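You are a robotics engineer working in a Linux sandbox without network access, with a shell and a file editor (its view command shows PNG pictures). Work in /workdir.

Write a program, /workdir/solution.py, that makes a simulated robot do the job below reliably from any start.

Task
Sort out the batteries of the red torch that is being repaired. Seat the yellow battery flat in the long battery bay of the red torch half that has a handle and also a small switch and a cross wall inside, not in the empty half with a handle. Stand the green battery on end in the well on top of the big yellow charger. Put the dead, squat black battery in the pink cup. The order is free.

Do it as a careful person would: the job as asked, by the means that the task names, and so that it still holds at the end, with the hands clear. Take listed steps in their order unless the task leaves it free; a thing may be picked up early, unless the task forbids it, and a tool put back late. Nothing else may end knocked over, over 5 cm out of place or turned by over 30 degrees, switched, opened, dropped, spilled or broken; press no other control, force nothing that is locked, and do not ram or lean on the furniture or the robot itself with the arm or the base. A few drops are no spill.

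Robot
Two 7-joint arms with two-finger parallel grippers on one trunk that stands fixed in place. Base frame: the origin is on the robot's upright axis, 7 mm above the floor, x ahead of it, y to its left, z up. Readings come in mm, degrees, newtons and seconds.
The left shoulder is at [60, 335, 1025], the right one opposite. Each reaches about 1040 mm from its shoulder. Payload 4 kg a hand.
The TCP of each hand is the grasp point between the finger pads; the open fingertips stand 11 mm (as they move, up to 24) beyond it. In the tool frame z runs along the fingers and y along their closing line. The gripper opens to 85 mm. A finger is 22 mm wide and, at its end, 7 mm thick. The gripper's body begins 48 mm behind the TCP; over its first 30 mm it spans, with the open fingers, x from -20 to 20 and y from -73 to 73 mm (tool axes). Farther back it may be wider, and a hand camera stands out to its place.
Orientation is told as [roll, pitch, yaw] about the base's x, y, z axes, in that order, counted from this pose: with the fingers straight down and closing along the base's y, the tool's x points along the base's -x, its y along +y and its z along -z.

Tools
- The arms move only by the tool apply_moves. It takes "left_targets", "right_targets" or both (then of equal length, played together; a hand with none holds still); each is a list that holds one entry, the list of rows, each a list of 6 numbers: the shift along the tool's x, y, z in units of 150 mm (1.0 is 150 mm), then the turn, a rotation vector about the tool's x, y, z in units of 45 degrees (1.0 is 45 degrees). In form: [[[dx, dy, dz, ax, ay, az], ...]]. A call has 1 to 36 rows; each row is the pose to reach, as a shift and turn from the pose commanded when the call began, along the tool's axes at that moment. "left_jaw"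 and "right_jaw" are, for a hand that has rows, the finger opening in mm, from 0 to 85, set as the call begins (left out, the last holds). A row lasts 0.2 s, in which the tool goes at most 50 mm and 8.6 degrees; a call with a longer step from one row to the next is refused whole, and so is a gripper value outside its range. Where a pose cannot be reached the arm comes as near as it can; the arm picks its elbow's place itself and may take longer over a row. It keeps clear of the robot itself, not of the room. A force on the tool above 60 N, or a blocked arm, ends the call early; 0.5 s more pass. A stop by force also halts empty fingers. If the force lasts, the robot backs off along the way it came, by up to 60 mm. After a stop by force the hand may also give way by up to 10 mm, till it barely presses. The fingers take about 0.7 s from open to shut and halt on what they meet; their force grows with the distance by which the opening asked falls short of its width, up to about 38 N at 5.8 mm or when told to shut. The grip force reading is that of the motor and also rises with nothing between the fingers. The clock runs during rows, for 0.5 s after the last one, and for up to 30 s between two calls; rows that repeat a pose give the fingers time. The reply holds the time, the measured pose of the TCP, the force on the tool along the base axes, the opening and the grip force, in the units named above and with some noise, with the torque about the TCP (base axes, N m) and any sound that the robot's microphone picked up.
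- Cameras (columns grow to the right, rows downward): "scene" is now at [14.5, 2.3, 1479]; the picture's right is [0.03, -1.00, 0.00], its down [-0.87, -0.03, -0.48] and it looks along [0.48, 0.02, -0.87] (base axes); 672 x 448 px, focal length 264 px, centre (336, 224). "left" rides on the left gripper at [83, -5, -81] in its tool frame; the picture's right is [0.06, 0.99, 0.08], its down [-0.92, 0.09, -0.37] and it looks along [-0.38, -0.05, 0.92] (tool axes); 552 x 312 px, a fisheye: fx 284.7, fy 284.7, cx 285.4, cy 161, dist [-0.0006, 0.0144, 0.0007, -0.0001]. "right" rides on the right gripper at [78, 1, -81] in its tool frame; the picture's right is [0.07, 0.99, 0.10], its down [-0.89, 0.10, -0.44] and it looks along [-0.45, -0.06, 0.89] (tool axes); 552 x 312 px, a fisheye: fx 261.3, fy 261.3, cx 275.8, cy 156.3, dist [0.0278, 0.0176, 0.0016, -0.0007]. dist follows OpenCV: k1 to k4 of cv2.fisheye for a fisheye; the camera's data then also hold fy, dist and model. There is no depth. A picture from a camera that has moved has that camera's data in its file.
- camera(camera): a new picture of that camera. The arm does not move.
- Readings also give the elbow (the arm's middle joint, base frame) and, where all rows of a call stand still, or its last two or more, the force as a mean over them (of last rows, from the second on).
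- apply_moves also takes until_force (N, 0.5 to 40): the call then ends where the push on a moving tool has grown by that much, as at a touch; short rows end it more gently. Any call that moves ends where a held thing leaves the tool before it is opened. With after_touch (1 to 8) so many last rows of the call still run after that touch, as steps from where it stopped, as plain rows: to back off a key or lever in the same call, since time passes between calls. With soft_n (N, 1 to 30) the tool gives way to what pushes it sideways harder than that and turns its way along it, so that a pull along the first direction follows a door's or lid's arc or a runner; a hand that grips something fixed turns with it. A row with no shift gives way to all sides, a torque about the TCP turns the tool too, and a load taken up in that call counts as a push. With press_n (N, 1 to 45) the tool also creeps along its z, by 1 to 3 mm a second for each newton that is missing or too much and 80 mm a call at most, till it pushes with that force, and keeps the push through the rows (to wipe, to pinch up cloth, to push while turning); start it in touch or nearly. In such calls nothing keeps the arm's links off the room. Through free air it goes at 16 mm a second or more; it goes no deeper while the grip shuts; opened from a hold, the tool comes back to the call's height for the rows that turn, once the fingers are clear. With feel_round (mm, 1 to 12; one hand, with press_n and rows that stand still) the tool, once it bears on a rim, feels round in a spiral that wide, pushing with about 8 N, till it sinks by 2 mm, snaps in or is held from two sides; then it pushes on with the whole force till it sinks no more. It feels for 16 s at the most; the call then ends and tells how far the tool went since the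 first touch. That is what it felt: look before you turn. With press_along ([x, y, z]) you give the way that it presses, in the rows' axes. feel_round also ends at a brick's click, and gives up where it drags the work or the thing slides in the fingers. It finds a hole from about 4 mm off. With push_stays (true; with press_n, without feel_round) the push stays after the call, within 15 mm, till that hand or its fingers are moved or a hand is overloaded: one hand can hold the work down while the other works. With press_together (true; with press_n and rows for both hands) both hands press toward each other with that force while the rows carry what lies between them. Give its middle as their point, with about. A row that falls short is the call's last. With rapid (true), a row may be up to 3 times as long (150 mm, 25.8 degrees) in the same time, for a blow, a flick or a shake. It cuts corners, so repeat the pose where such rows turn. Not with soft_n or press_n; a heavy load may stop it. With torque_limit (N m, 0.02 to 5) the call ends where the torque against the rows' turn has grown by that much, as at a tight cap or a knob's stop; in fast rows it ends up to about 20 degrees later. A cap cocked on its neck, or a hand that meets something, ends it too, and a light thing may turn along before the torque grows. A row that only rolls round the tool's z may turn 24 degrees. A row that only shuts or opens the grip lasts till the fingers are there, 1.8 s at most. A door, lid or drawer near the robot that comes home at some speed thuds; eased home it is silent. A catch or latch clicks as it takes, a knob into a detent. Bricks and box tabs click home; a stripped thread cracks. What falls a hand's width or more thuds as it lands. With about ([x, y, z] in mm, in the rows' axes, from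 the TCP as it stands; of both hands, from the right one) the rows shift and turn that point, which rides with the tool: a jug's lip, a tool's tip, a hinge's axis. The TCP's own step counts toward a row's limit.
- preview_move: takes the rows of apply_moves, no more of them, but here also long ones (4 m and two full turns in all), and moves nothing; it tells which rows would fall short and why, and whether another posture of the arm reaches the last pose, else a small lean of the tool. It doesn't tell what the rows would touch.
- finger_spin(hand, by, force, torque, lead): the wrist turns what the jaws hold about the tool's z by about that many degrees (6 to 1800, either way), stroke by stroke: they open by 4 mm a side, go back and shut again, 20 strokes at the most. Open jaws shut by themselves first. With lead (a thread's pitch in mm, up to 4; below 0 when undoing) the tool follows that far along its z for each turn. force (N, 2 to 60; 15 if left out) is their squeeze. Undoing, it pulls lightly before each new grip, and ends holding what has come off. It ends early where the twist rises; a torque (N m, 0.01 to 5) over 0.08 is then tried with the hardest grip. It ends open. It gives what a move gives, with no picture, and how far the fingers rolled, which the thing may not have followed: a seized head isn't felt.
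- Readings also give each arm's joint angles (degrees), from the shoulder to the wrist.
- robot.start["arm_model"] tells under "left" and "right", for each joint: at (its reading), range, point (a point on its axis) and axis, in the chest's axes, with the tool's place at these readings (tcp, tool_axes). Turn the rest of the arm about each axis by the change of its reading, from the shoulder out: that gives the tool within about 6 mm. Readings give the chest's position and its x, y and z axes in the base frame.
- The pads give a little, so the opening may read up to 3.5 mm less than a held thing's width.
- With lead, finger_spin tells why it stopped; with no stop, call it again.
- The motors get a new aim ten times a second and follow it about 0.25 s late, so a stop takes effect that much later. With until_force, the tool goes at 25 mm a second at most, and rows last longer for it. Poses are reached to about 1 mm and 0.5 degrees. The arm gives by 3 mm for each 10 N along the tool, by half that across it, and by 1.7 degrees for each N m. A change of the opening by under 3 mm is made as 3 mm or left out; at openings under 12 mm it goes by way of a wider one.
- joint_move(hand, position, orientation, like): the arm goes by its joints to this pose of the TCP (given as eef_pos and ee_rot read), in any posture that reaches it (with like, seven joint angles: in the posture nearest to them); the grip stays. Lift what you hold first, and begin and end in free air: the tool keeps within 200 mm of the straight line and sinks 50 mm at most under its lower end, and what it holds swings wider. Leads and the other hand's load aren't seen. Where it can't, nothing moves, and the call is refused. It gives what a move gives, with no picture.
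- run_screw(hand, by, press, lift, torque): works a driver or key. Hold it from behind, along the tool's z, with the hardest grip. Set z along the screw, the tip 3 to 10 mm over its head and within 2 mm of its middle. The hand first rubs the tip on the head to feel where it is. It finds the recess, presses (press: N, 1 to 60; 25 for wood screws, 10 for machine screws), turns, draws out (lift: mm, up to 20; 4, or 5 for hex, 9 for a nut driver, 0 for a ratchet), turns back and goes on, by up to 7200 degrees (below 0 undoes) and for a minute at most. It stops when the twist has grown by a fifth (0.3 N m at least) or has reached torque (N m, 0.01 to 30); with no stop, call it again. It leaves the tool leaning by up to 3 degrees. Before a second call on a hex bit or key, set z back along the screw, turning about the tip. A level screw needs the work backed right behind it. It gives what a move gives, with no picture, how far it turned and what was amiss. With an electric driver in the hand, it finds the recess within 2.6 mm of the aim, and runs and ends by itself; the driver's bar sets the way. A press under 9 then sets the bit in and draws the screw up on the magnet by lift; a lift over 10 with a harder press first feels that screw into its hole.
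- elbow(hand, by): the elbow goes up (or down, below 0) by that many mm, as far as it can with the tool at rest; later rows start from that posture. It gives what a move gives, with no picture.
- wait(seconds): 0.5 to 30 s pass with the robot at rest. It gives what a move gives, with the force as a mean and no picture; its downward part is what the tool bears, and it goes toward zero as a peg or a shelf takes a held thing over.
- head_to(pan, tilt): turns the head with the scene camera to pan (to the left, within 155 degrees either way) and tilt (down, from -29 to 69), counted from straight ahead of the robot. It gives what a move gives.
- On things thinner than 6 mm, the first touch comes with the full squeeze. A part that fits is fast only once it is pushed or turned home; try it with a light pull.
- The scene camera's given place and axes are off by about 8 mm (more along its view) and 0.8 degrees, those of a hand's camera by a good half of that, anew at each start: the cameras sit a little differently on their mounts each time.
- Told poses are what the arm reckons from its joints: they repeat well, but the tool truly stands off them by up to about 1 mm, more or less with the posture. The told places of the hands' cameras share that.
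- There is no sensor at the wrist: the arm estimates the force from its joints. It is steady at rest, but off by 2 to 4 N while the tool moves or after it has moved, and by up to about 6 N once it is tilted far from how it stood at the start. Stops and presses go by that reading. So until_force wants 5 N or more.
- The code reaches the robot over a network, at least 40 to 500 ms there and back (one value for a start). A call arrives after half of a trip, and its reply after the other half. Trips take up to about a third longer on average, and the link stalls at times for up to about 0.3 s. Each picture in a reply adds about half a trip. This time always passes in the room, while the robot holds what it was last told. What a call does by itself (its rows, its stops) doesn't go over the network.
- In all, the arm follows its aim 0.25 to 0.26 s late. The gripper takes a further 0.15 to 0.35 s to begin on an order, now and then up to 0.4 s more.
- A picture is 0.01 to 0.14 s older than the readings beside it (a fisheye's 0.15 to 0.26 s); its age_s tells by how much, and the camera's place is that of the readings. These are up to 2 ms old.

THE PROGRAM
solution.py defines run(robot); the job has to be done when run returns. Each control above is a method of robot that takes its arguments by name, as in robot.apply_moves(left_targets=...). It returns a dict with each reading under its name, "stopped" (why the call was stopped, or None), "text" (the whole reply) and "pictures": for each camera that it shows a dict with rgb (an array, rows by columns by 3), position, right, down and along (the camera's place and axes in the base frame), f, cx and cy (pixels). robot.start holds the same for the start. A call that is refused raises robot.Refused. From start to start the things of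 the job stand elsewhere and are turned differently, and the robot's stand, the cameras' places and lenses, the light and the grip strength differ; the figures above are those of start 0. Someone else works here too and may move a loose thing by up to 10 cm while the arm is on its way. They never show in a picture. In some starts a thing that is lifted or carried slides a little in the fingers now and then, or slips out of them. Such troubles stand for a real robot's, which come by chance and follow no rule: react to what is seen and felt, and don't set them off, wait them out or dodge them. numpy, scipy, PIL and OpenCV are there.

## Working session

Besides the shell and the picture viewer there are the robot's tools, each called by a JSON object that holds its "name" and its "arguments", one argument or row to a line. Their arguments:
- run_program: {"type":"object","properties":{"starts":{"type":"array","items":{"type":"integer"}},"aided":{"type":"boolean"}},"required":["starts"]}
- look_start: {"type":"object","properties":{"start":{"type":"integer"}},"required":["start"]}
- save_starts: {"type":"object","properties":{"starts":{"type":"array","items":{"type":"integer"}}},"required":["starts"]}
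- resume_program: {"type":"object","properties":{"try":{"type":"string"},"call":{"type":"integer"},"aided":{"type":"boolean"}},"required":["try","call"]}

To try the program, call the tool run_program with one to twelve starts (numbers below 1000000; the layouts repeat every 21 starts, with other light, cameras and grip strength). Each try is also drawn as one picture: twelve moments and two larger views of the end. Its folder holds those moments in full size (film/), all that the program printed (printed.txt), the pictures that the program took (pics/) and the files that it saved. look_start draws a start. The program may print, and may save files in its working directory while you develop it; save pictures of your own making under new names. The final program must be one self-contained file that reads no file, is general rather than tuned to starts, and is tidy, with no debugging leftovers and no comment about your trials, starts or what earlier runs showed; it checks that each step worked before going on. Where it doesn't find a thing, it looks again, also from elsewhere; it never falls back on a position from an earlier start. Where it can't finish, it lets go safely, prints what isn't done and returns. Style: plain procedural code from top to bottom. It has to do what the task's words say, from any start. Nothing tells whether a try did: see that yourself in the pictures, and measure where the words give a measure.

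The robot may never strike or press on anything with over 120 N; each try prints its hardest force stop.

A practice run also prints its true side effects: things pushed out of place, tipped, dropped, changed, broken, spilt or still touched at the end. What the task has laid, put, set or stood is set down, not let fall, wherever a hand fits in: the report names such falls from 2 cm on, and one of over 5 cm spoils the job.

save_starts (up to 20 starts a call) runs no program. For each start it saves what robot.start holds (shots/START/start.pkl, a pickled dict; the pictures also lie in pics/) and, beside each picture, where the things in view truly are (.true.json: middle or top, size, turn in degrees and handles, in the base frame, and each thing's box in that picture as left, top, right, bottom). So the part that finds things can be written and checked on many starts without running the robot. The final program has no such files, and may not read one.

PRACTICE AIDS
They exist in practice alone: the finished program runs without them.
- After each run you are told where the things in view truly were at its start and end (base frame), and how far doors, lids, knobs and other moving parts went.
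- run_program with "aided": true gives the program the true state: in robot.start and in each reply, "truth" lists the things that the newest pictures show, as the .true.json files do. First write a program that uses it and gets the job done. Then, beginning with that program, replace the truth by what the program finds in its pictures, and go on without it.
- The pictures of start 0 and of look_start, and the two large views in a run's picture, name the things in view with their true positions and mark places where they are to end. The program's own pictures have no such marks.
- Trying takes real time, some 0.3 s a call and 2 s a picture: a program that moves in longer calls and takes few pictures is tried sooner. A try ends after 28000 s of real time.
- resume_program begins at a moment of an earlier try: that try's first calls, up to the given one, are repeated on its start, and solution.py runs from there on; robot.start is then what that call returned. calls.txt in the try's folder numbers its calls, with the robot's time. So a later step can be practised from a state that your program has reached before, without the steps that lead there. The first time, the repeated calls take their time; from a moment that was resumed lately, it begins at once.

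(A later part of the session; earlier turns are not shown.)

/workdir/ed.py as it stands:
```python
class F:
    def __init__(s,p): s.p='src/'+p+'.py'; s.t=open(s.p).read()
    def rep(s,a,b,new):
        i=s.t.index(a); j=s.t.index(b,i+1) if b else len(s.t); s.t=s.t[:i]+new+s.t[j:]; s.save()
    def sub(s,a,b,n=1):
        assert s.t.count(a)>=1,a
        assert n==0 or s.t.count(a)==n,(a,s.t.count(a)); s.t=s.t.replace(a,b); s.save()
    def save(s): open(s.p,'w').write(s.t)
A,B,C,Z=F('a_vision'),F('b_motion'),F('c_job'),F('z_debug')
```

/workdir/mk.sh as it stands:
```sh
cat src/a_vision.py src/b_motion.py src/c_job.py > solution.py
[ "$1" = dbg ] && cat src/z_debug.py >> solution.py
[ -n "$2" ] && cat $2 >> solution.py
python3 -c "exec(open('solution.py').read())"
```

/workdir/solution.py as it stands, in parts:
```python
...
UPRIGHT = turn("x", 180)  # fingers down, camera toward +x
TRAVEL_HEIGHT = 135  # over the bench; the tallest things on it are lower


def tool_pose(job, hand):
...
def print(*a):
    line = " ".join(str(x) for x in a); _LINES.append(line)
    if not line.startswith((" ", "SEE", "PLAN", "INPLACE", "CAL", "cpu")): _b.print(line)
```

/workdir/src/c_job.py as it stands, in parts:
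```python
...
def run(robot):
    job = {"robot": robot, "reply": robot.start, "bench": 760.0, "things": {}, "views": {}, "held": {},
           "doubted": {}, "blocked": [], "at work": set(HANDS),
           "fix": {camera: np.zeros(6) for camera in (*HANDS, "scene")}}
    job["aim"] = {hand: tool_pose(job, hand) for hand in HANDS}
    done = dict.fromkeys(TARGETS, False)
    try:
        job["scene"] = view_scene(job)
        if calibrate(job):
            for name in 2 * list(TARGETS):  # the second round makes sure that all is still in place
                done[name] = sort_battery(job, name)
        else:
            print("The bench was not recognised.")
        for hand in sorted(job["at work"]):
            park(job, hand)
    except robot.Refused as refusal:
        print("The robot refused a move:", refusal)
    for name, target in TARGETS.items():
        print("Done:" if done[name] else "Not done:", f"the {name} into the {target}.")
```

```bash
cd /workdir && cp /tmp/c_keep.py src/c_job.py && cat > /tmp/e.py <<'EOF'
from ed import *
C.sub('"bench": 760.0, "things"','"bench": ROUGH_BENCH, "things"')
B.sub('''TRAVEL_HEIGHT = 135  # over the bench; the tallest things on it are lower
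''','''TRAVEL_HEIGHT = 135  # over the bench; the tallest things on it are lower
ROUGH_BENCH = 760.0  # only aims the first views, from which the bench's height is then measured
''')
EOF
PYTHONPATH=. python3 /tmp/e.py && bash mk.sh && awk 'length>120' solution.py; wc solution.py; python3 -m pyflakes solution.py 2>&1 | head; grep -nE "truth|pickle|open\(|start [0-9]|trial|debug|TODO" solution.py; grep -n "print(" solution.py | cut -c1-120; python3 - <<'EOF'
import ast,re
s=open('/workdir/solution.py').read()
for n in ast.parse(s).body:
    names=[n.name] if isinstance(n,ast.FunctionDef) else [x.id for t in getattr(n,'targets',[]) for x in ast.walk(t) if isinstance(x,ast.Name)]
    for k in names:
        if len(re.findall(r'\b'+k+r'\b',s))<2: print('unused',k)
EOF
md5sum solution.py; cp solution.py sol_v26.py
```

```text
 1274  8151 61408 solution.py
python3.13: No module named pyflakes
1009:        print(f"The {plan['name']} slipped out of the fingers.")
1232:            print(f"The {target} is not to be found.")
1239:            print(f"The {name} is not to be found.")
1246:            print(f"No hand can take the {name} where it lies.")
1268:            print("The bench was not recognised.")
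1272:        print("The robot refused a move:", refusal)
1274:        print("Done:" if done[name] else "Not done:", f"the {name} into the {target}.")
be64654b40ee1d55af0a490ac02c08c6  solution.py
```

```bash
cd /workdir && md5sum solution.py && wc -l solution.py && grep -n "truth\|open(" solution.py | head; sed -n 1,200p solution.py
```

```text
be64654b40ee1d55af0a490ac02c08c6  solution.py
1274 solution.py
"""Sorts the torch batteries: green into the charger, black into the cup, yellow into the torch.

Lengths are in mm, angles in degrees, and poses are 4 x 4 matrices in the base frame.
"""
import itertools

import cv2
import numpy as np
from scipy.optimize import least_squares
from scipy.spatial.transform import Rotation

inv, norm = np.linalg.inv, np.linalg.norm


# ---------------------------------------------------------------- geometry

def shift(x=0.0, y=0.0, z=0.0):
    pose = np.eye(4)
    pose[:3, 3] = x, y, z
    return pose


def turn(axes, angles):
    pose = np.eye(4)
    pose[:3, :3] = Rotation.from_euler(axes, angles, degrees=True).as_matrix()
    return pose


def carry(pose, points):
    return np.asarray(points, float) @ pose[:3, :3].T + pose[:3, 3]


def wrap(angle):
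    return (angle + 180) % 360 - 180


def heading(vector):
    return np.degrees(np.arctan2(vector[1], vector[0]))


def rotvec(pose):
    return Rotation.from_matrix(pose[:3, :3]).as_rotvec(degrees=True)


def apart(a, b):
    """Distance and angle between two poses."""
    return norm(a[:3, 3] - b[:3, 3]), norm(rotvec(inv(a) @ b))


def corners(low, high):
    return np.array(list(itertools.product(*zip(low, high))), float)


# ---------------------------------------------------------------- shapes of the things
# An edge sample is a row: point, normal of its face, outward direction, and whether the
# colour changes there even when the edge is not part of the outline.

def line_edges(a, b, face, out, marked=False):
    a, b = np.array(a, float), np.array(b, float)
    length = norm(b - a)
    steps = np.linspace(2.5 / length, 1 - 2.5 / length, max(2, int(length / 3)))
    return [[*(a + s * (b - a)), *face, *out, marked] for s in steps]


def rim_edges(points, z, marked=False):
    """Edges along a level line that has the material on its left."""
    edges = []
        way = np.subtract(b, a) / norm(np.subtract(b, a))
        edges += line_edges([*a, z], [*b, z], [0, 0, 1], [way[1], -way[0], 0], marked)
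    return edges


def box_edges(low, high, capped=False):
    """Edges of a box; a capped one goes on in another colour beyond its +x face."""
    edges, bounds, unit = [], {-1: low, 1: high}, np.eye(3)
    for (i, j, k), s, t in itertools.product(itertools.permutations(range(3)), (-1, 1), (-1, 1)):
        if capped and (i, s) == (0, 1):
            continue
        base = unit[i] * bounds[s][i] + unit[j] * bounds[t][j]
        edges += line_edges(base + unit[k] * low[k], base + unit[k] * high[k],
                            s * unit[i], t * unit[j], capped and (j, t) == (0, 1))
    return edges


def circle(radius, z):
    angles = np.radians(np.arange(0, 360, 6))
    return np.column_stack([radius * np.cos(angles), radius * np.sin(angles), 0 * angles + z])


def prism(points, low, high):
    return np.array([[x, y, z] for x, y in points for z in (low, high)], float)


def battery_shape(colour, half, low, high, capped):
    """x runs toward the terminals, y along the width, z through the thickness.

    half is the half size overall; low and high bound the part that has the colour.
    """
    rests = [shift(z=half[2]), shift(z=half[0]) @ turn("y", -90), shift(z=half[1]) @ turn("x", 90)]
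    shape = {"colour": colour, "half": np.array(half), "rests": rests if capped else rests[:2],
             "solids": [corners(low, high)], "edges": np.array(box_edges(low, high, capped)),
             "bounds": (-np.array(half), np.array(half)), "level": 25, "span": half[0] + 10}
    if capped:
        shape["cap"] = {"colour": "black", "edges": np.array(box_edges((high[0], *low[1:]), (44, *high[1:])))}
    return shape


def torch_shape():
    """The origin lies under the middle of the bay; x runs toward the cross wall."""
    outer = [(75, 32.5), (52, 52), (34, 63.5), (18, 69), (-10, 71.5), (-42, 73.5), (-58, 69),
             (-68, 58), (-71, 44), (-69, 29)]
    inner = [(60, 29), (46, 43), (34, 53), (18, 58), (-10, 60), (-42, 61), (-52, 59),
             (-57, 53), (-58, 44), (-56, 29)]
    handle = [prism(outer[i:i + 2] + inner[i:i + 2], 20, 26) for i in range(len(outer) - 1)]
    shell = np.vstack([corners((-74, -28.5, 10), (101, 28.5, 26)), corners((-66, -18, 0), (101, 18, 0))])
    strut = prism([(24, 28), (29.5, 28), (34, 55), (29, 55)], 24, 26)
    edges = rim_edges([(110, 28.5), (76, 28.5)], 26) + rim_edges(outer, 26)
    edges += rim_edges([(-74, 28.5), (-74, -28.5), (76, -28.5)], 26)
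    edges += rim_edges([(97, -28.5), (112, -28.5)], 26)
    edges += rim_edges([(29, 54), (24, 28.5), (-52, 28.5)], 26)
    edges += rim_edges([(54, 28.5), (29.5, 28.5), (33, 48)], 26)
    return {"colour": "red", "rests": [np.eye(4)], "solids": [shell, strut] + handle,
            "edges": np.array(edges), "bounds": ((-74, -33, 0), (116, 74, 26)), "level": 22, "span": 120}


def charger_shape():
    """The origin lies under the middle of the well; x runs along the well's short side."""
    low, high = (-80, -90, 0), (70, 40, 75)
    well = [(-18, -25), (-18, 25), (18, 25), (18, -25), (-18, -25)]
    edges = [e for e in box_edges(low, high) if e[2] > 5] + rim_edges(well, 75, True)
    return {"colour": "glossy yellow", "rests": [np.eye(4)], "solids": [corners(low, high)],
            "edges": np.array(edges), "bounds": (low, (70, 40, 84)), "level": 60, "span": 135}


def cup_shape():
    edges = [[*p, 0, 0, 1, p[0] / 45, p[1] / 45, -0.1, False] for p in circle(45, 90)]
    return {"colour": "pink", "rests": [np.eye(4)], "solids": [np.vstack([circle(45, 90), circle(35, 0)])],
            "edges": np.array(edges), "bounds": ((-45, -45, 0), (45, 45, 90)), "level": 60, "span": 65}


SHAPES = {
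    "green battery": battery_shape("green", (47.5, 22, 15), (-47.5, -21.6, -14.3), (30.9, 21.6, 14.3), True),
    "yellow battery": battery_shape("yellow", (47.5, 22, 15), (-47.5, -21.6, -14.3), (30.9, 21.6, 14.3), True),
    "black battery": battery_shape("black", (23, 23.5, 17), (-22.7, -22.8, -15.7), (22.7, 22.8, 15.7), False),
    "torch": torch_shape(), "charger": charger_shape(), "cup": cup_shape()}


def fingertip(opening):
    """How far the fingertips stand beyond the TCP at this opening."""
    return np.sqrt(57.5 ** 2 - (opening / 2 - 5.7) ** 2) - 33


# ---------------------------------------------------------------- pictures

def camera_frame(pic, fix=None):
    """Place and axes of the camera, with the error of its mounting taken out."""
    fix = pic["fix"] if fix is None else fix
    axes = np.column_stack([pic["right"], pic["down"], pic["along"]])
    return pic["position"] + axes @ fix[:3], axes @ cv2.Rodrigues(np.radians(fix[3:]))[0]


def lens(pic, angle):
    return np.polyval([*pic["dist"][::-1], 1], angle ** 2)


def project(pic, points):
    place, axes = camera_frame(pic)
    seen = (np.asarray(points, float) - place) @ axes
    if "dist" in pic:
        off = np.hypot(seen[..., 0], seen[..., 1]) + 1e-9
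        angle = np.minimum(np.arctan2(off, seen[..., 2]), 1.6)
        factor = angle * lens(pic, angle) / off
    else:
        factor = 1 / np.maximum(seen[..., 2], 1)
    focal = pic["f"], pic.get("fy", pic["f"])
    return seen[..., :2] * factor[..., None] * focal + (pic["cx"] - 0.5, pic["cy"] - 0.5)


def resample(image, pixels, outside=0.0):
    pixels = pixels.astype(np.float32)
    return cv2.remap(image, pixels[..., 0], pixels[..., 1], cv2.INTER_LINEAR, borderValue=outside)


def plan_grid(centre, z, reach, cell):
    """A level square of points; columns run along x and rows along y."""
    steps = np.arange(-int(reach / cell), int(reach / cell) + 1) * cell
    x, y = np.meshgrid(centre[0] + steps, centre[1] + steps)
    return np.stack([x, y, np.full(x.shape, z)], -1)


def onto_level(place, ways, z):
    return place + ways * ((z - place[2]) / np.minimum(ways[..., 2], -1e-3))[..., None]


def paint(image, pixels, value):
    hull = cv2.convexHull(np.round(np.clip(pixels, -4000, 4000) * 16).astype(np.int32))
    cv2.fillConvexPoly(image, hull, value, shift=4)
```

{"name": "run_program", "arguments": {
  "starts": [20,72,73,74,75,76,77,78,79,80,81,82],
  "aided": false
}}

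```text
start 20: the program ran to its end; ended at 557 s after 289 calls; force stops 0; side effects: none; picture: runs/026_start20/film.png
truly, at the start (base frame, mm): yellow battery middle [763.0, -137.0, 777.0], turned -16.0 degrees; torch battery bay top [596.0, 102.0, 767.0], turned -95.0 degrees; green battery middle [573.0, 241.0, 777.0], turned 150.0 degrees; tool stand middle [1205.0, 145.0, 788.0], turned 75.0 degrees; black battery middle [530.0, -315.0, 779.0], turned -106.0 degrees; heap s cup top [575.0, -527.0, 766.0], turned -106.0 degrees; red wire middle [549.0, -203.0, 764.0]; motor shaft middle [616.0, -194.0, 799.0], turned to 0.0 degrees (shut 0.0, open 360.0); motor cable middle [535.0, -117.0, 764.0]; motor lead middle [552.0, -130.0, 766.0]; fan motor middle [637.0, -128.0, 813.0], turned -108.0 degrees; motor lead middle [544.0, -103.0, 764.0]; mains cable middle [479.0, -326.0, 744.0]; charging board middle [597.0, -196.0, 765.0], turned -33.0 degrees; torch strap middle [512.0, -373.0, 763.0], its own corners [[558.0, -424.0, 763.0], [486.0, -309.0, 763.0], [468.0, -320.0, 760.0], [540.0, -435.0, 763.0]], 100% lying open; torn strap end middle [608.0, -309.0, 763.0], its own corners [[585.0, -313.0, 763.0], [624.0, -325.0, 763.0], [630.0, -305.0, 763.0], [591.0, -293.0, 763.0]], 100% lying open
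truly, at the end (base frame, mm): yellow battery middle [596.0, 105.0, 782.0], turned -95.0 degrees; torch battery bay top [596.0, 104.0, 767.0], turned -95.0 degrees; green battery middle [710.0, 570.0, 840.0], turned -56.0 degrees; tool stand middle [1205.0, 145.0, 788.0], turned 75.0 degrees; black battery middle [573.0, -527.0, 791.0], turned 150.0 degrees; heap s cup top [574.0, -526.0, 766.0], turned -105.0 degrees; plastic cup middle [574.0, -526.0, 807.0], turned -105.0 degrees
truly, parts that move: motor shaft turns from 0 (shut) to 360 (open) degrees: 0 at the start, 0 to 0 on the way, 0 at the end; charger switch slides from 0 (shut) to 12 (open) mm: 0 at the start, 0 to 0 on the way, 0 at the end; meter power key slides from 0 (shut) to 2 (open) mm: -0 at the start, -0 to -0 on the way, -0 at the end; carton flap turns from 0 (shut) to 150 (open) degrees: -0 at the start, -0 to -0 on the way, -0 at the end; plus contact spring slides from 0 (shut) to 3 (open) mm: -0 at the start, -0 to -0 on the way, -0 at the end; minus contact spring slides from 0 (shut) to 3 (open) mm: -0 at the start, -0 to -0 on the way, -0 at the end; tool drawer slides from 0 (shut) to 260 (open) mm: -0 at the start, -0 to -0 on the way, -0 at the end; iron mains switch turns from -12 (shut) to 12 (open) degrees: -12 at the start, -12 to -12 on the way, -12 at the end
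Done: the green battery into the charger.
Done: the yellow battery into the torch.
Done: the black battery into the cup.

start 72: the program ran to its end; ended at 728 s after 357 calls; force stops 0; side effects: none; picture: runs/026_start72/film.png
truly, at the start (base frame, mm): yellow battery middle [619.0, -141.0, 776.0], turned -7.0 degrees; torch battery bay top [567.0, 218.0, 766.0], turned -85.0 degrees; green battery middle [531.0, 338.0, 776.0], turned -7.0 degrees; tool stand middle [1249.0, 243.0, 787.0], turned 65.0 degrees; black battery middle [569.0, -204.0, 778.0], turned -96.0 degrees; heap s cup top [640.0, -424.0, 765.0], turned -71.0 degrees; motor shaft middle [634.0, -69.0, 802.0], turned to 0.0 degrees (shut 0.0, open 360.0); red wire middle [569.0, -91.0, 763.0]; fan motor middle [644.0, 1.0, 812.0], turned -98.0 degrees; motor cable middle [549.0, -17.0, 763.0]; motor lead middle [562.0, -22.0, 765.0]; motor lead middle [548.0, -4.0, 762.0]; torch case middle [590.0, 199.0, 774.0], turned -85.0 degrees; charging board middle [615.0, -76.0, 764.0], turned -23.0 degrees; mains cable middle [520.0, -223.0, 743.0]; torch strap middle [560.0, -264.0, 762.0], its own corners [[614.0, -308.0, 762.0], [524.0, -206.0, 762.0], [509.0, -219.0, 759.0], [598.0, -321.0, 763.0]], 100% lying open
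truly, at the end (base frame, mm): yellow battery middle [566.0, 221.0, 781.0], turned -85.0 degrees; torch battery bay top [566.0, 220.0, 766.0], turned -85.0 degrees; green battery middle [651.0, 536.0, 840.0], turned -76.0 degrees; charger well top [652.0, 534.0, 792.0], turned -77.0 degrees; tool stand middle [1249.0, 243.0, 787.0], turned 65.0 degrees; black battery middle [648.0, -423.0, 790.0], turned -176.0 degrees; heap s cup top [644.0, -423.0, 765.0], turned -69.0 degrees; charger switch middle [571.0, 574.0, 841.0], slid to 0.0 (shut 0.0, open 12.0)
truly, parts that move: motor shaft turns from 0 (shut) to 360 (open) degrees: 0 at the start, 0 to 0 on the way, 0 at the end; charger switch slides from 0 (shut) to 12 (open) mm: 0 at the start, 0 to 0 on the way, 0 at the end; carton flap turns from 0 (shut) to 150 (open) degrees: -0 at the start, -0 to -0 on the way, -0 at the end; meter power key slides from 0 (shut) to 2 (open) mm: -0 at the start, -0 to -0 on the way, -0 at the end; tool drawer slides from 0 (shut) to 260 (open) mm: -0 at the start, -0 to -0 on the way, -0 at the end; iron mains switch turns from -12 (shut) to 12 (open) degrees: -12 at the start, -12 to -12 on the way, -12 at the end; minus contact spring slides from 0 (shut) to 3 (open) mm: -0 at the start, -0 to 1 on the way, 1 at the end; plus contact spring slides from 0 (shut) to 3 (open) mm: -0 at the start, -0 to -0 on the way, -0 at the end
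The green battery slipped out of the fingers.
The yellow battery slipped out of the fingers.
The black battery slipped out of the fingers.
The black battery slipped out of the fingers.
Done: the green battery into the charger.
Done: the yellow battery into the torch.
Done: the black battery into the cup.

start 73: the program ran to its end; ended at 705 s after 323 calls; force stops 0; side effects: none; picture: runs/026_start73/film.png
truly, at the start (base frame, mm): yellow battery middle [584.0, -169.0, 773.0], turned -7.0 degrees; torch battery bay top [530.0, 190.0, 763.0], turned -85.0 degrees; green battery middle [499.0, 327.0, 773.0], turned -31.0 degrees; charger well top [539.0, 603.0, 789.0], turned 72.0 degrees; tool stand middle [1162.0, 345.0, 784.0], turned -51.0 degrees; black battery middle [534.0, -232.0, 775.0], turned -96.0 degrees; heap s cup top [564.0, -433.0, 762.0], turned -82.0 degrees; motor shaft middle [599.0, -97.0, 797.0], turned to 0.0 degrees (shut 0.0, open 360.0); red wire middle [534.0, -119.0, 760.0]; motor cable middle [524.0, -53.0, 769.0]; fan motor middle [608.0, -28.0, 809.0], turned -98.0 degrees; motor lead middle [526.0, -50.0, 762.0]; mains cable middle [485.0, -251.0, 740.0]; torch strap middle [525.0, -292.0, 759.0], its own corners [[579.0, -335.0, 759.0], [489.0, -233.0, 759.0], [473.0, -247.0, 756.0], [563.0, -349.0, 759.0]], 100% lying open; charging board middle [580.0, -104.0, 761.0], turned -23.0 degrees; torn strap end middle [609.0, -213.0, 759.0], its own corners [[588.0, -221.0, 759.0], [628.0, -226.0, 759.0], [630.0, -205.0, 759.0], [590.0, -200.0, 759.0]], 100% lying open
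truly, at the end (base frame, mm): yellow battery middle [529.0, 191.0, 778.0], turned -84.0 degrees; torch battery bay top [529.0, 190.0, 763.0], turned -84.0 degrees; green battery middle [539.0, 603.0, 837.0], turned -106.0 degrees; charger well top [539.0, 603.0, 789.0], turned 72.0 degrees; tool stand middle [1162.0, 345.0, 784.0], turned -51.0 degrees; black battery middle [556.0, -433.0, 787.0], turned -177.0 degrees; heap s cup top [558.0, -432.0, 762.0], turned -80.0 degrees; charger switch middle [589.0, 527.0, 838.0], slid to 0.0 (shut 0.0, open 12.0); plastic cup middle [558.0, -432.0, 803.0], turned -80.0 degrees; battery charger middle [561.0, 590.0, 796.0], turned 74.0 degrees; charger cord middle [510.0, 644.0, 791.0]
truly, parts that move: motor shaft turns from 0 (shut) to 360 (open) degrees: 0 at the start, 0 to 0 on the way, 0 at the end; charger switch slides from 0 (shut) to 12 (open) mm: 0 at the start, 0 to 0 on the way, 0 at the end; carton flap turns from 0 (shut) to 150 (open) degrees: -0 at the start, -0 to -0 on the way, -0 at the end; meter power key slides from 0 (shut) to 2 (open) mm: -0 at the start, -0 to -0 on the way, -0 at the end; plus contact spring slides from 0 (shut) to 3 (open) mm: -0 at the start, -0 to 1 on the way, 1 at the end; minus contact spring slides from 0 (shut) to 3 (open) mm: -0 at the start, -0 to -0 on the way, -0 at the end; tool drawer slides from 0 (shut) to 260 (open) mm: -0 at the start, -0 to -0 on the way, -0 at the end; torch switch slides from 0 (shut) to 8 (open) mm: 0 at the start, 0 to 0 on the way, 0 at the end
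The black battery slipped out of the fingers.
The black battery slipped out of the fingers.
The black battery slipped out of the fingers.
Done: the green battery into the charger.
Done: the yellow battery into the torch.
Done: the black battery into the cup.

start 74: the program ran to its end; ended at 627 s after 301 calls; force stops 0; side effects: none; picture: runs/026_start74/film.png
truly, at the start (base frame, mm): yellow battery middle [609.0, -202.0, 777.0], turned -13.0 degrees; torch battery bay top [591.0, 160.0, 767.0], turned -91.0 degrees; green battery middle [573.0, 287.0, 777.0], turned 168.0 degrees; tool stand middle [1187.0, 425.0, 788.0], turned 83.0 degrees; black battery middle [552.0, -260.0, 779.0], turned -102.0 degrees; heap s cup top [613.0, -455.0, 766.0], turned -73.0 degrees; motor shaft middle [630.0, -134.0, 799.0], turned to 0.0 degrees (shut 0.0, open 360.0); motor cable middle [545.0, -65.0, 764.0]; motor lead middle [576.0, -85.0, 771.0]; fan motor middle [646.0, -67.0, 814.0], turned -104.0 degrees; torch case middle [612.0, 140.0, 775.0], turned -91.0 degrees; mains cable middle [502.0, -274.0, 744.0]; motor lead middle [534.0, -31.0, 762.0]; charging board middle [611.0, -137.0, 765.0], turned -29.0 degrees; torch strap middle [538.0, -319.0, 763.0], its own corners [[587.0, -367.0, 763.0], [507.0, -257.0, 763.0], [491.0, -269.0, 760.0], [570.0, -379.0, 764.0]], 100% lying open; torn strap end middle [629.0, -249.0, 763.0], its own corners [[607.0, -255.0, 763.0], [646.0, -264.0, 763.0], [651.0, -243.0, 763.0], [612.0, -234.0, 763.0]], 100% lying open
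truly, at the end (base frame, mm): yellow battery middle [588.0, 166.0, 782.0], turned -90.0 degrees; torch battery bay top [587.0, 165.0, 767.0], turned -90.0 degrees; green battery middle [708.0, 467.0, 841.0], turned 68.0 degrees; charger well top [707.0, 467.0, 793.0], turned -83.0 degrees; tool stand middle [1187.0, 425.0, 788.0], turned 83.0 degrees; black battery middle [611.0, -452.0, 791.0], turned -179.0 degrees; heap s cup top [612.0, -454.0, 766.0], turned -73.0 degrees; charger switch middle [630.0, 514.0, 842.0], slid to 0.0 (shut 0.0, open 12.0)
truly, parts that move: motor shaft turns from 0 (shut) to 360 (open) degrees: 0 at the start, 0 to 0 on the way, 0 at the end; charger switch slides from 0 (shut) to 12 (open) mm: 0 at the start, 0 to 0 on the way, 0 at the end; carton flap turns from 0 (shut) to 150 (open) degrees: -0 at the start, -0 to -0 on the way, -0 at the end; meter power key slides from 0 (shut) to 2 (open) mm: -0 at the start, -0 to -0 on the way, -0 at the end; tool drawer slides from 0 (shut) to 260 (open) mm: -0 at the start, -0 to -0 on the way, -0 at the end; iron mains switch turns from -12 (shut) to 12 (open) degrees: -12 at the start, -12 to -12 on the way, -12 at the end; minus contact spring slides from 0 (shut) to 3 (open) mm: -0 at the start, -0 to -0 on the way, -0 at the end; plus contact spring slides from 0 (shut) to 3 (open) mm: -0 at the start, -0 to -0 on the way, -0 at the end
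The black battery slipped out of the fingers.
Done: the green battery into the charger.
Done: the yellow battery into the torch.
Done: the black battery into the cup.

start 75: the program ran to its end; ended at 603 s after 284 calls; force stops 0; side effects: none; picture: runs/026_start75/film.png
truly, at the start (base frame, mm): yellow battery middle [649.0, -157.0, 782.0], turned -6.0 degrees; torch battery bay top [588.0, 200.0, 771.0], turned -84.0 degrees; green battery middle [536.0, 360.0, 782.0], turned -159.0 degrees; charger well top [614.0, 645.0, 798.0], turned -76.0 degrees; tool stand middle [1224.0, 329.0, 793.0], turned 129.0 degrees; black battery middle [600.0, -222.0, 784.0], turned -95.0 degrees; heap s cup top [698.0, -407.0, 771.0], turned -103.0 degrees; black wire middle [588.0, -105.0, 768.0]; red wire middle [598.0, -108.0, 768.0]; motor cable middle [571.0, -30.0, 768.0]; motor lead middle [587.0, -34.0, 771.0]; motor shaft middle [662.0, -87.0, 803.0], turned to 0.0 degrees (shut 0.0, open 360.0); mains cable middle [552.0, -242.0, 749.0]; fan motor middle [670.0, -19.0, 818.0], turned -97.0 degrees; torch strap middle [593.0, -281.0, 768.0], its own corners [[647.0, -324.0, 768.0], [555.0, -224.0, 768.0], [540.0, -238.0, 764.0], [632.0, -337.0, 768.0]], 100% lying open; charging board middle [643.0, -93.0, 769.0], turned -22.0 degrees
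truly, at the end (base frame, mm): yellow battery middle [578.0, 205.0, 787.0], turned -81.0 degrees; torch battery bay top [577.0, 204.0, 771.0], turned -81.0 degrees; green battery middle [613.0, 648.0, 845.0], turned -74.0 degrees; tool stand middle [1224.0, 329.0, 793.0], turned 129.0 degrees; black battery middle [699.0, -406.0, 796.0], turned 180.0 degrees; heap s cup top [698.0, -407.0, 771.0], turned -103.0 degrees; charger switch middle [531.0, 682.0, 846.0], slid to 0.0 (shut 0.0, open 12.0)
truly, parts that move: motor shaft turns from 0 (shut) to 360 (open) degrees: 0 at the start, 0 to 0 on the way, 0 at the end; charger switch slides from 0 (shut) to 12 (open) mm: 0 at the start, 0 to 0 on the way, 0 at the end; meter power key slides from 0 (shut) to 2 (open) mm: -0 at the start, -0 to -0 on the way, -0 at the end; carton flap turns from 0 (shut) to 150 (open) degrees: -0 at the start, -0 to -0 on the way, -0 at the end; tool drawer slides from 0 (shut) to 260 (open) mm: -0 at the start, -0 to -0 on the way, -0 at the end; minus contact spring slides from 0 (shut) to 3 (open) mm: -0 at the start, -0 to -0 on the way, -0 at the end; plus contact spring slides from 0 (shut) to 3 (open) mm: -0 at the start, -0 to -0 on the way, -0 at the end; torch switch slides from 0 (shut) to 8 (open) mm: 0 at the start, 0 to 0 on the way, 0 at the end
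The black battery slipped out of the fingers.
Done: the green battery into the charger.
Done: the yellow battery into the torch.
Done: the black battery into the cup.

start 76: the program ran to its end; ended at 956 s after 484 calls; force stops 0; side effects: battery spare on the floor; picture: runs/026_start76/film.png
truly, at the start (base frame, mm): yellow battery middle [536.0, -265.0, 772.0], turned -17.0 degrees; torch battery bay top [544.0, 98.0, 761.0], turned -95.0 degrees; green battery middle [513.0, 291.0, 772.0], turned -93.0 degrees; tool stand middle [1264.0, 230.0, 782.0], turned -83.0 degrees; black battery middle [475.0, -319.0, 773.0], turned -106.0 degrees; heap s cup top [496.0, -546.0, 760.0], turned -93.0 degrees; torch case middle [563.0, 76.0, 769.0], turned -95.0 degrees; torch switch middle [504.0, 9.0, 773.0], slid to 0.0 (shut 0.0, open 8.0); motor shaft middle [562.0, -197.0, 795.0], turned to 0.0 degrees (shut 0.0, open 360.0); fan motor middle [583.0, -131.0, 807.0], turned -108.0 degrees; black wire middle [485.0, -203.0, 758.0]; pink wire middle [568.0, 355.0, 757.0]; red wire middle [495.0, -207.0, 758.0]; motor lead middle [476.0, -56.0, 755.0]; motor lead middle [510.0, -146.0, 764.0]; motor cable middle [482.0, -122.0, 758.0]
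truly, at the end (base frame, mm): yellow battery middle [542.0, 101.0, 776.0], turned -95.0 degrees; torch battery bay top [541.0, 99.0, 761.0], turned -95.0 degrees; green battery middle [227.0, 352.0, 19.0], turned -101.0 degrees; charger well top [591.0, 535.0, 787.0], turned -26.0 degrees; tool stand middle [1264.0, 230.0, 782.0], turned -83.0 degrees; black battery middle [500.0, -546.0, 785.0], turned 148.0 degrees; heap s cup top [497.0, -547.0, 760.0], turned -93.0 degrees; charger switch middle [509.0, 495.0, 836.0], slid to 0.0 (shut 0.0, open 12.0); plastic cup middle [497.0, -547.0, 802.0], turned -93.0 degrees; battery charger middle [575.0, 514.0, 794.0], turned -24.0 degrees
truly, parts that move: torch switch slides from 0 (shut) to 8 (open) mm: 0 at the start, 0 to 0 on the way, 0 at the end; motor shaft turns from 0 (shut) to 360 (open) degrees: 0 at the start, 0 to 0 on the way, 0 at the end; charger switch slides from 0 (shut) to 12 (open) mm: 0 at the start, 0 to 0 on the way, 0 at the end; carton flap turns from 0 (shut) to 150 (open) degrees: -0 at the start, -0 to -0 on the way, -0 at the end; meter power key slides from 0 (shut) to 2 (open) mm: -0 at the start, -0 to -0 on the way, -0 at the end; plus contact spring slides from 0 (shut) to 3 (open) mm: -0 at the start, -0 to 1 on the way, 1 at the end; tool drawer slides from 0 (shut) to 260 (open) mm: -0 at the start, -0 to -0 on the way, -0 at the end; minus contact spring slides from 0 (shut) to 3 (open) mm: -0 at the start, -0 to 1 on the way, 1 at the end
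The green battery slipped out of the fingers.
The green battery is not to be found.
The black battery slipped out of the fingers.
The green battery is not to be found.
Not done: the green battery into the charger.
Done: the yellow battery into the torch.
Done: the black battery into the cup.

start 77: the program ran to its end; ended at 511 s after 265 calls; force stops 0; side effects: none; picture: runs/026_start77/film.png
truly, at the start (base frame, mm): yellow battery middle [580.0, -143.0, 772.0], turned -7.0 degrees; torch battery bay top [528.0, 216.0, 762.0], turned -85.0 degrees; green battery middle [509.0, 370.0, 772.0], turned 8.0 degrees; charger well top [499.0, 619.0, 788.0], turned -171.0 degrees; tool stand middle [1182.0, 230.0, 783.0], turned 168.0 degrees; black battery middle [529.0, -206.0, 774.0], turned -96.0 degrees; heap s cup top [611.0, -394.0, 761.0], turned -80.0 degrees; torch case middle [551.0, 198.0, 770.0], turned -85.0 degrees; pink wire middle [510.0, 474.0, 758.0]; black cable middle [423.0, 509.0, 737.0]; motor shaft middle [596.0, -56.0, 811.0], turned to 0.0 degrees (shut 0.0, open 360.0); yellow wire middle [415.0, 489.0, 700.0]; black wire middle [520.0, -90.0, 759.0]; multimeter middle [738.0, 335.0, 780.0], turned 112.0 degrees; red wire middle [530.0, -93.0, 759.0]; motor cable middle [512.0, -19.0, 760.0]
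truly, at the end (base frame, mm): yellow battery middle [531.0, 221.0, 777.0], turned -86.0 degrees; torch battery bay top [531.0, 220.0, 762.0], turned -86.0 degrees; green battery middle [496.0, 618.0, 836.0], turned 11.0 degrees; charger well top [499.0, 619.0, 788.0], turned -171.0 degrees; tool stand middle [1182.0, 230.0, 783.0], turned 168.0 degrees; black battery middle [611.0, -394.0, 786.0], turned 179.0 degrees; heap s cup top [610.0, -395.0, 761.0], turned -81.0 degrees; battery charger middle [500.0, 645.0, 795.0], turned -169.0 degrees
truly, parts that move: motor shaft turns from 0 (shut) to 360 (open) degrees: 0 at the start, 0 to 0 on the way, 0 at the end; charger switch slides from 0 (shut) to 12 (open) mm: 0 at the start, 0 to 0 on the way, 0 at the end; carton flap turns from 0 (shut) to 150 (open) degrees: -0 at the start, -0 to -0 on the way, -0 at the end; meter power key slides from 0 (shut) to 2 (open) mm: -0 at the start, -0 to -0 on the way, -0 at the end; tool drawer slides from 0 (shut) to 260 (open) mm: -0 at the start, -0 to -0 on the way, -0 at the end; iron mains switch turns from -12 (shut) to 12 (open) degrees: -12 at the start, -12 to -12 on the way, -12 at the end; minus contact spring slides from 0 (shut) to 3 (open) mm: -0 at the start, -0 to 1 on the way, 1 at the end; plus contact spring slides from 0 (shut) to 3 (open) mm: -0 at the start, -0 to 1 on the way, 1 at the end
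Done: the green battery into the charger.
Done: the yellow battery into the torch.
Done: the black battery into the cup.

start 78: the program ran to its end; ended at 568 s after 282 calls; force stops 0; side effects: none; picture: runs/026_start78/film.png
truly, at the start (base frame, mm): yellow battery middle [659.0, -206.0, 766.0], turned -7.0 degrees; torch battery bay top [605.0, 153.0, 756.0], turned -85.0 degrees; green battery middle [585.0, 311.0, 766.0], turned -7.0 degrees; charger well top [597.0, 601.0, 782.0], turned -136.0 degrees; tool stand middle [1246.0, 191.0, 777.0], turned 118.0 degrees; black battery middle [609.0, -269.0, 768.0], turned -96.0 degrees; heap s cup top [680.0, -463.0, 755.0], turned -68.0 degrees; motor cable middle [581.0, -74.0, 753.0]; motor lead middle [615.0, -89.0, 759.0]; motor shaft middle [673.0, -136.0, 788.0], turned to 0.0 degrees (shut 0.0, open 360.0); motor lead middle [565.0, -15.0, 750.0]; fan motor middle [683.0, -67.0, 802.0], turned -98.0 degrees; mains cable middle [560.0, -289.0, 733.0]; charging board middle [654.0, -141.0, 754.0], turned -23.0 degrees; torch strap middle [600.0, -329.0, 752.0], its own corners [[654.0, -372.0, 752.0], [564.0, -271.0, 752.0], [548.0, -284.0, 748.0], [638.0, -386.0, 752.0]], 100% lying open; torn strap end middle [684.0, -251.0, 752.0], its own corners [[663.0, -259.0, 752.0], [703.0, -264.0, 752.0], [705.0, -243.0, 752.0], [665.0, -238.0, 752.0]], 100% lying open
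truly, at the end (base frame, mm): yellow battery middle [603.0, 158.0, 771.0], turned -84.0 degrees; torch battery bay top [603.0, 156.0, 756.0], turned -84.0 degrees; green battery middle [598.0, 601.0, 829.0], turned -135.0 degrees; charger well top [597.0, 601.0, 782.0], turned -136.0 degrees; tool stand middle [1246.0, 191.0, 777.0], turned 118.0 degrees; black battery middle [681.0, -463.0, 780.0], turned -180.0 degrees; heap s cup top [680.0, -463.0, 755.0], turned -68.0 degrees
truly, parts that move: motor shaft turns from 0 (shut) to 360 (open) degrees: 0 at the start, 0 to 0 on the way, 0 at the end; carton flap turns from 0 (shut) to 150 (open) degrees: -0 at the start, -0 to -0 on the way, -0 at the end; meter power key slides from 0 (shut) to 2 (open) mm: -0 at the start, -0 to -0 on the way, -0 at the end; charger switch slides from 0 (shut) to 12 (open) mm: 0 at the start, 0 to 0 on the way, 0 at the end; plus contact spring slides from 0 (shut) to 3 (open) mm: -0 at the start, -0 to -0 on the way, -0 at the end; minus contact spring slides from 0 (shut) to 3 (open) mm: -0 at the start, -0 to -0 on the way, -0 at the end; tool drawer slides from 0 (shut) to 260 (open) mm: 0 at the start, 0 to 0 on the way, 0 at the end; torch switch slides from 0 (shut) to 8 (open) mm: 0 at the start, 0 to 0 on the way, 0 at the end
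The green battery slipped out of the fingers.
Done: the green battery into the charger.
Done: the yellow battery into the torch.
Done: the black battery into the cup.

start 79: the program ran to its end; ended at 518 s after 264 calls; force stops 0; side effects: none; picture: runs/026_start79/film.png
truly, at the start (base frame, mm): yellow battery middle [664.0, -168.0, 776.0], turned -5.0 degrees; torch battery bay top [597.0, 188.0, 766.0], turned -83.0 degrees; green battery middle [570.0, 349.0, 776.0], turned 15.0 degrees; charger well top [599.0, 635.0, 792.0], turned -160.0 degrees; tool stand middle [1257.0, 357.0, 787.0], turned -136.0 degrees; black battery middle [616.0, -234.0, 778.0], turned -94.0 degrees; heap s cup top [677.0, -430.0, 765.0], turned -76.0 degrees; torch case middle [621.0, 171.0, 774.0], turned -83.0 degrees; black wire middle [601.0, -118.0, 763.0]; red wire middle [612.0, -120.0, 762.0]; motor cable middle [589.0, -48.0, 763.0]; motor lead middle [602.0, -52.0, 766.0]; motor shaft middle [675.0, -98.0, 797.0], turned to 0.0 degrees (shut 0.0, open 360.0); motor lead middle [574.0, -18.0, 762.0]; mains cable middle [568.0, -254.0, 743.0]; fan motor middle [683.0, -30.0, 812.0], turned -96.0 degrees
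truly, at the end (base frame, mm): yellow battery middle [593.0, 194.0, 781.0], turned -83.0 degrees; torch battery bay top [593.0, 193.0, 766.0], turned -83.0 degrees; green battery middle [601.0, 636.0, 840.0], turned 105.0 degrees; tool stand middle [1257.0, 357.0, 787.0], turned -136.0 degrees; black battery middle [676.0, -431.0, 790.0], turned 178.0 degrees; heap s cup top [677.0, -430.0, 765.0], turned -75.0 degrees
truly, parts that move: motor shaft turns from 0 (shut) to 360 (open) degrees: 0 at the start, 0 to 0 on the way, 0 at the end; carton flap turns from 0 (shut) to 150 (open) degrees: -0 at the start, -0 to -0 on the way, -0 at the end; charger switch slides from 0 (shut) to 12 (open) mm: 0 at the start, 0 to 0 on the way, 0 at the end; meter power key slides from 0 (shut) to 2 (open) mm: -0 at the start, -0 to -0 on the way, -0 at the end; tool drawer slides from 0 (shut) to 260 (open) mm: -0 at the start, -0 to -0 on the way, -0 at the end; minus contact spring slides from 0 (shut) to 3 (open) mm: -0 at the start, -0 to -0 on the way, -0 at the end; plus contact spring slides from 0 (shut) to 3 (open) mm: -0 at the start, -0 to -0 on the way, -0 at the end; torch switch slides from 0 (shut) to 8 (open) mm: 0 at the start, 0 to 0 on the way, 0 at the end
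Done: the green battery into the charger.
Done: the yellow battery into the torch.
Done: the black battery into the cup.

start 80: the program ran to its end; ended at 494 s after 256 calls; force stops 0; side effects: none; picture: runs/026_start80/film.png
truly, at the start (base frame, mm): yellow battery middle [612.0, -178.0, 779.0], turned -9.0 degrees; torch battery bay top [574.0, 182.0, 769.0], turned -87.0 degrees; green battery middle [565.0, 326.0, 779.0], turned -102.0 degrees; tool stand middle [1227.0, 431.0, 790.0], turned -44.0 degrees; black battery middle [559.0, -240.0, 781.0], turned -98.0 degrees; heap s cup top [618.0, -424.0, 768.0], turned -71.0 degrees; torch case middle [596.0, 163.0, 777.0], turned -87.0 degrees; torch switch middle [546.0, 89.0, 780.0], slid to 0.0 (shut 0.0, open 8.0); pink wire middle [564.0, 441.0, 765.0]; black cable middle [479.0, 478.0, 744.0]; yellow wire middle [471.0, 459.0, 707.0]; motor lead middle [527.0, -4.0, 763.0]; multimeter middle [787.0, 294.0, 787.0], turned 110.0 degrees; black wire middle [554.0, -123.0, 766.0]; motor cable middle [541.0, -45.0, 766.0]
truly, at the end (base frame, mm): yellow battery middle [573.0, 187.0, 784.0], turned -88.0 degrees; torch battery bay top [574.0, 185.0, 769.0], turned -88.0 degrees; green battery middle [606.0, 639.0, 843.0], turned -144.0 degrees; tool stand middle [1227.0, 431.0, 790.0], turned -44.0 degrees; black battery middle [618.0, -422.0, 793.0], turned -180.0 degrees; heap s cup top [618.0, -424.0, 768.0], turned -71.0 degrees
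truly, parts that move: torch switch slides from 0 (shut) to 8 (open) mm: 0 at the start, 0 to 0 on the way, 0 at the end; carton flap turns from 0 (shut) to 150 (open) degrees: -0 at the start, -0 to -0 on the way, -0 at the end; charger switch slides from 0 (shut) to 12 (open) mm: 0 at the start, 0 to 0 on the way, 0 at the end; meter power key slides from 0 (shut) to 2 (open) mm: -0 at the start, -0 to -0 on the way, -0 at the end; plus contact spring slides from 0 (shut) to 3 (open) mm: -0 at the start, -0 to -0 on the way, -0 at the end; tool drawer slides from 0 (shut) to 260 (open) mm: -0 at the start, -0 to -0 on the way, -0 at the end; iron mains switch turns from -12 (shut) to 12 (open) degrees: -12 at the start, -12 to -12 on the way, -12 at the end; minus contact spring slides from 0 (shut) to 3 (open) mm: -0 at the start, -0 to -0 on the way, -0 at the end
Done: the green battery into the charger.
Done: the yellow battery into the torch.
Done: the black battery into the cup.

start 81: the program ran to its end; ended at 564 s after 284 calls; force stops 0; side effects: none; picture: runs/026_start81/film.png
truly, at the start (base frame, mm): yellow battery middle [651.0, -105.0, 780.0], turned -6.0 degrees; torch battery bay top [588.0, 252.0, 769.0], turned -84.0 degrees; green battery middle [564.0, 408.0, 780.0], turned -3.0 degrees; charger well top [563.0, 675.0, 795.0], turned -37.0 degrees; tool stand middle [1214.0, 394.0, 791.0], turned 22.0 degrees; black battery middle [602.0, -170.0, 782.0], turned -95.0 degrees; heap s cup top [699.0, -356.0, 769.0], turned -87.0 degrees; motor cable middle [570.0, 24.0, 767.0]; motor shaft middle [663.0, -36.0, 801.0], turned to 0.0 degrees (shut 0.0, open 360.0); motor lead middle [603.0, 6.0, 773.0];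 motor lead middle [576.0, 30.0, 767.0]; fan motor middle [671.0, 33.0, 816.0], turned -97.0 degrees; mains cable middle [554.0, -190.0, 746.0]; charging board middle [645.0, -41.0, 767.0], turned -22.0 degrees; torch strap middle [596.0, -230.0, 765.0], its own corners [[650.0, -272.0, 766.0], [558.0, -172.0, 765.0], [543.0, -187.0, 762.0], [635.0, -286.0, 766.0]], 100% lying open; torn strap end middle [677.0, -149.0, 765.0], its own corners [[656.0, -158.0, 765.0], [696.0, -162.0, 765.0], [698.0, -141.0, 765.0], [658.0, -137.0, 765.0]], 100% lying open
truly, at the end (base frame, mm): yellow battery middle [586.0, 255.0, 784.0], turned -83.0 degrees; torch battery bay top [586.0, 253.0, 769.0], turned -83.0 degrees; green battery middle [563.0, 675.0, 843.0], turned 145.0 degrees; charger well top [563.0, 675.0, 795.0], turned -37.0 degrees; tool stand middle [1214.0, 394.0, 791.0], turned 22.0 degrees; black battery middle [692.0, -349.0, 793.0], turned 177.0 degrees; heap s cup top [695.0, -352.0, 769.0], turned -85.0 degrees; charger switch middle [475.0, 652.0, 844.0], slid to 0.0 (shut 0.0, open 12.0); battery charger middle [543.0, 658.0, 802.0], turned -35.0 degrees
truly, parts that move: motor shaft turns from 0 (shut) to 360 (open) degrees: 0 at the start, 0 to 0 on the way, 0 at the end; charger switch slides from 0 (shut) to 12 (open) mm: 0 at the start, 0 to 0 on the way, 0 at the end; carton flap turns from 0 (shut) to 150 (open) degrees: -0 at the start, -0 to -0 on the way, -0 at the end; meter power key slides from 0 (shut) to 2 (open) mm: -0 at the start, -0 to -0 on the way, -0 at the end; tool drawer slides from 0 (shut) to 260 (open) mm: -0 at the start, -0 to -0 on the way, -0 at the end; minus contact spring slides from 0 (shut) to 3 (open) mm: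 -0 at the start, -0 to -0 on the way, -0 at the end; plus contact spring slides from 0 (shut) to 3 (open) mm: -0 at the start, -0 to -0 on the way, -0 at the end; torch switch slides from 0 (shut) to 8 (open) mm: 0 at the start, 0 to 0 on the way, 0 at the end
The black battery slipped out of the fingers.
Done: the green battery into the charger.
Done: the yellow battery into the torch.
Done: the black battery into the cup.

start 82: the program ran to its end; ended at 490 s after 256 calls; force stops 0; side effects: none; picture: runs/026_start82/film.png
truly, at the start (base frame, mm): yellow battery middle [643.0, -121.0, 771.0], turned -6.0 degrees; torch battery bay top [583.0, 237.0, 761.0], turned -84.0 degrees; green battery middle [558.0, 396.0, 771.0], turned -2.0 degrees; charger well top [539.0, 679.0, 787.0], turned -1.0 degrees; tool stand middle [1202.0, 484.0, 782.0], turned 106.0 degrees; black battery middle [594.0, -185.0, 773.0], turned -95.0 degrees; heap s cup top [679.0, -363.0, 760.0], turned -86.0 degrees; red wire middle [592.0, -72.0, 757.0]; motor cable middle [582.0, -7.0, 767.0]; mains cable middle [546.0, -205.0, 738.0]; motor shaft middle [656.0, -51.0, 792.0], turned to 0.0 degrees (shut 0.0, open 360.0); motor lead middle [584.0, -4.0, 761.0]; torch strap middle [587.0, -245.0, 757.0], its own corners [[641.0, -288.0, 757.0], [549.0, -187.0, 757.0], [534.0, -201.0, 753.0], [626.0, -301.0, 757.0]], 100% lying open; motor lead middle [569.0, 15.0, 758.0]; fan motor middle [665.0, 17.0, 807.0], turned -97.0 degrees; charging board middle [638.0, -56.0, 758.0], turned -22.0 degrees
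truly, at the end (base frame, mm): yellow battery middle [582.0, 242.0, 776.0], turned -84.0 degrees; torch battery bay top [582.0, 240.0, 761.0], turned -84.0 degrees; green battery middle [542.0, 678.0, 835.0], turned 179.0 degrees; charger well top [539.0, 679.0, 787.0], turned -1.0 degrees; tool stand middle [1202.0, 484.0, 782.0], turned 106.0 degrees; black battery middle [686.0, -364.0, 785.0], turned 179.0 degrees; charger switch middle [481.0, 609.0, 836.0], slid to -0.0 (shut 0.0, open 12.0)
truly, parts that move: motor shaft turns from 0 (shut) to 360 (open) degrees: 0 at the start, 0 to 0 on the way, 0 at the end; charger switch slides from 0 (shut) to 12 (open) mm: 0 at the start, 0 to 0 on the way, -0 at the end; carton flap turns from 0 (shut) to 150 (open) degrees: -0 at the start, -0 to -0 on the way, -0 at the end; meter power key slides from 0 (shut) to 2 (open) mm: -0 at the start, -0 to -0 on the way, -0 at the end; tool drawer slides from 0 (shut) to 260 (open) mm: -0 at the start, -0 to -0 on the way, -0 at the end; iron mains switch turns from -12 (shut) to 12 (open) degrees: -12 at the start, -12 to -12 on the way, -12 at the end; minus contact spring slides from 0 (shut) to 3 (open) mm: -0 at the start, -0 to -0 on the way, -0 at the end; plus contact spring slides from 0 (shut) to 3 (open) mm: -0 at the start, -0 to -0 on the way, -0 at the end
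Done: the green battery into the charger.
Done: the yellow battery into the torch.
Done: the black battery into the cup.
```

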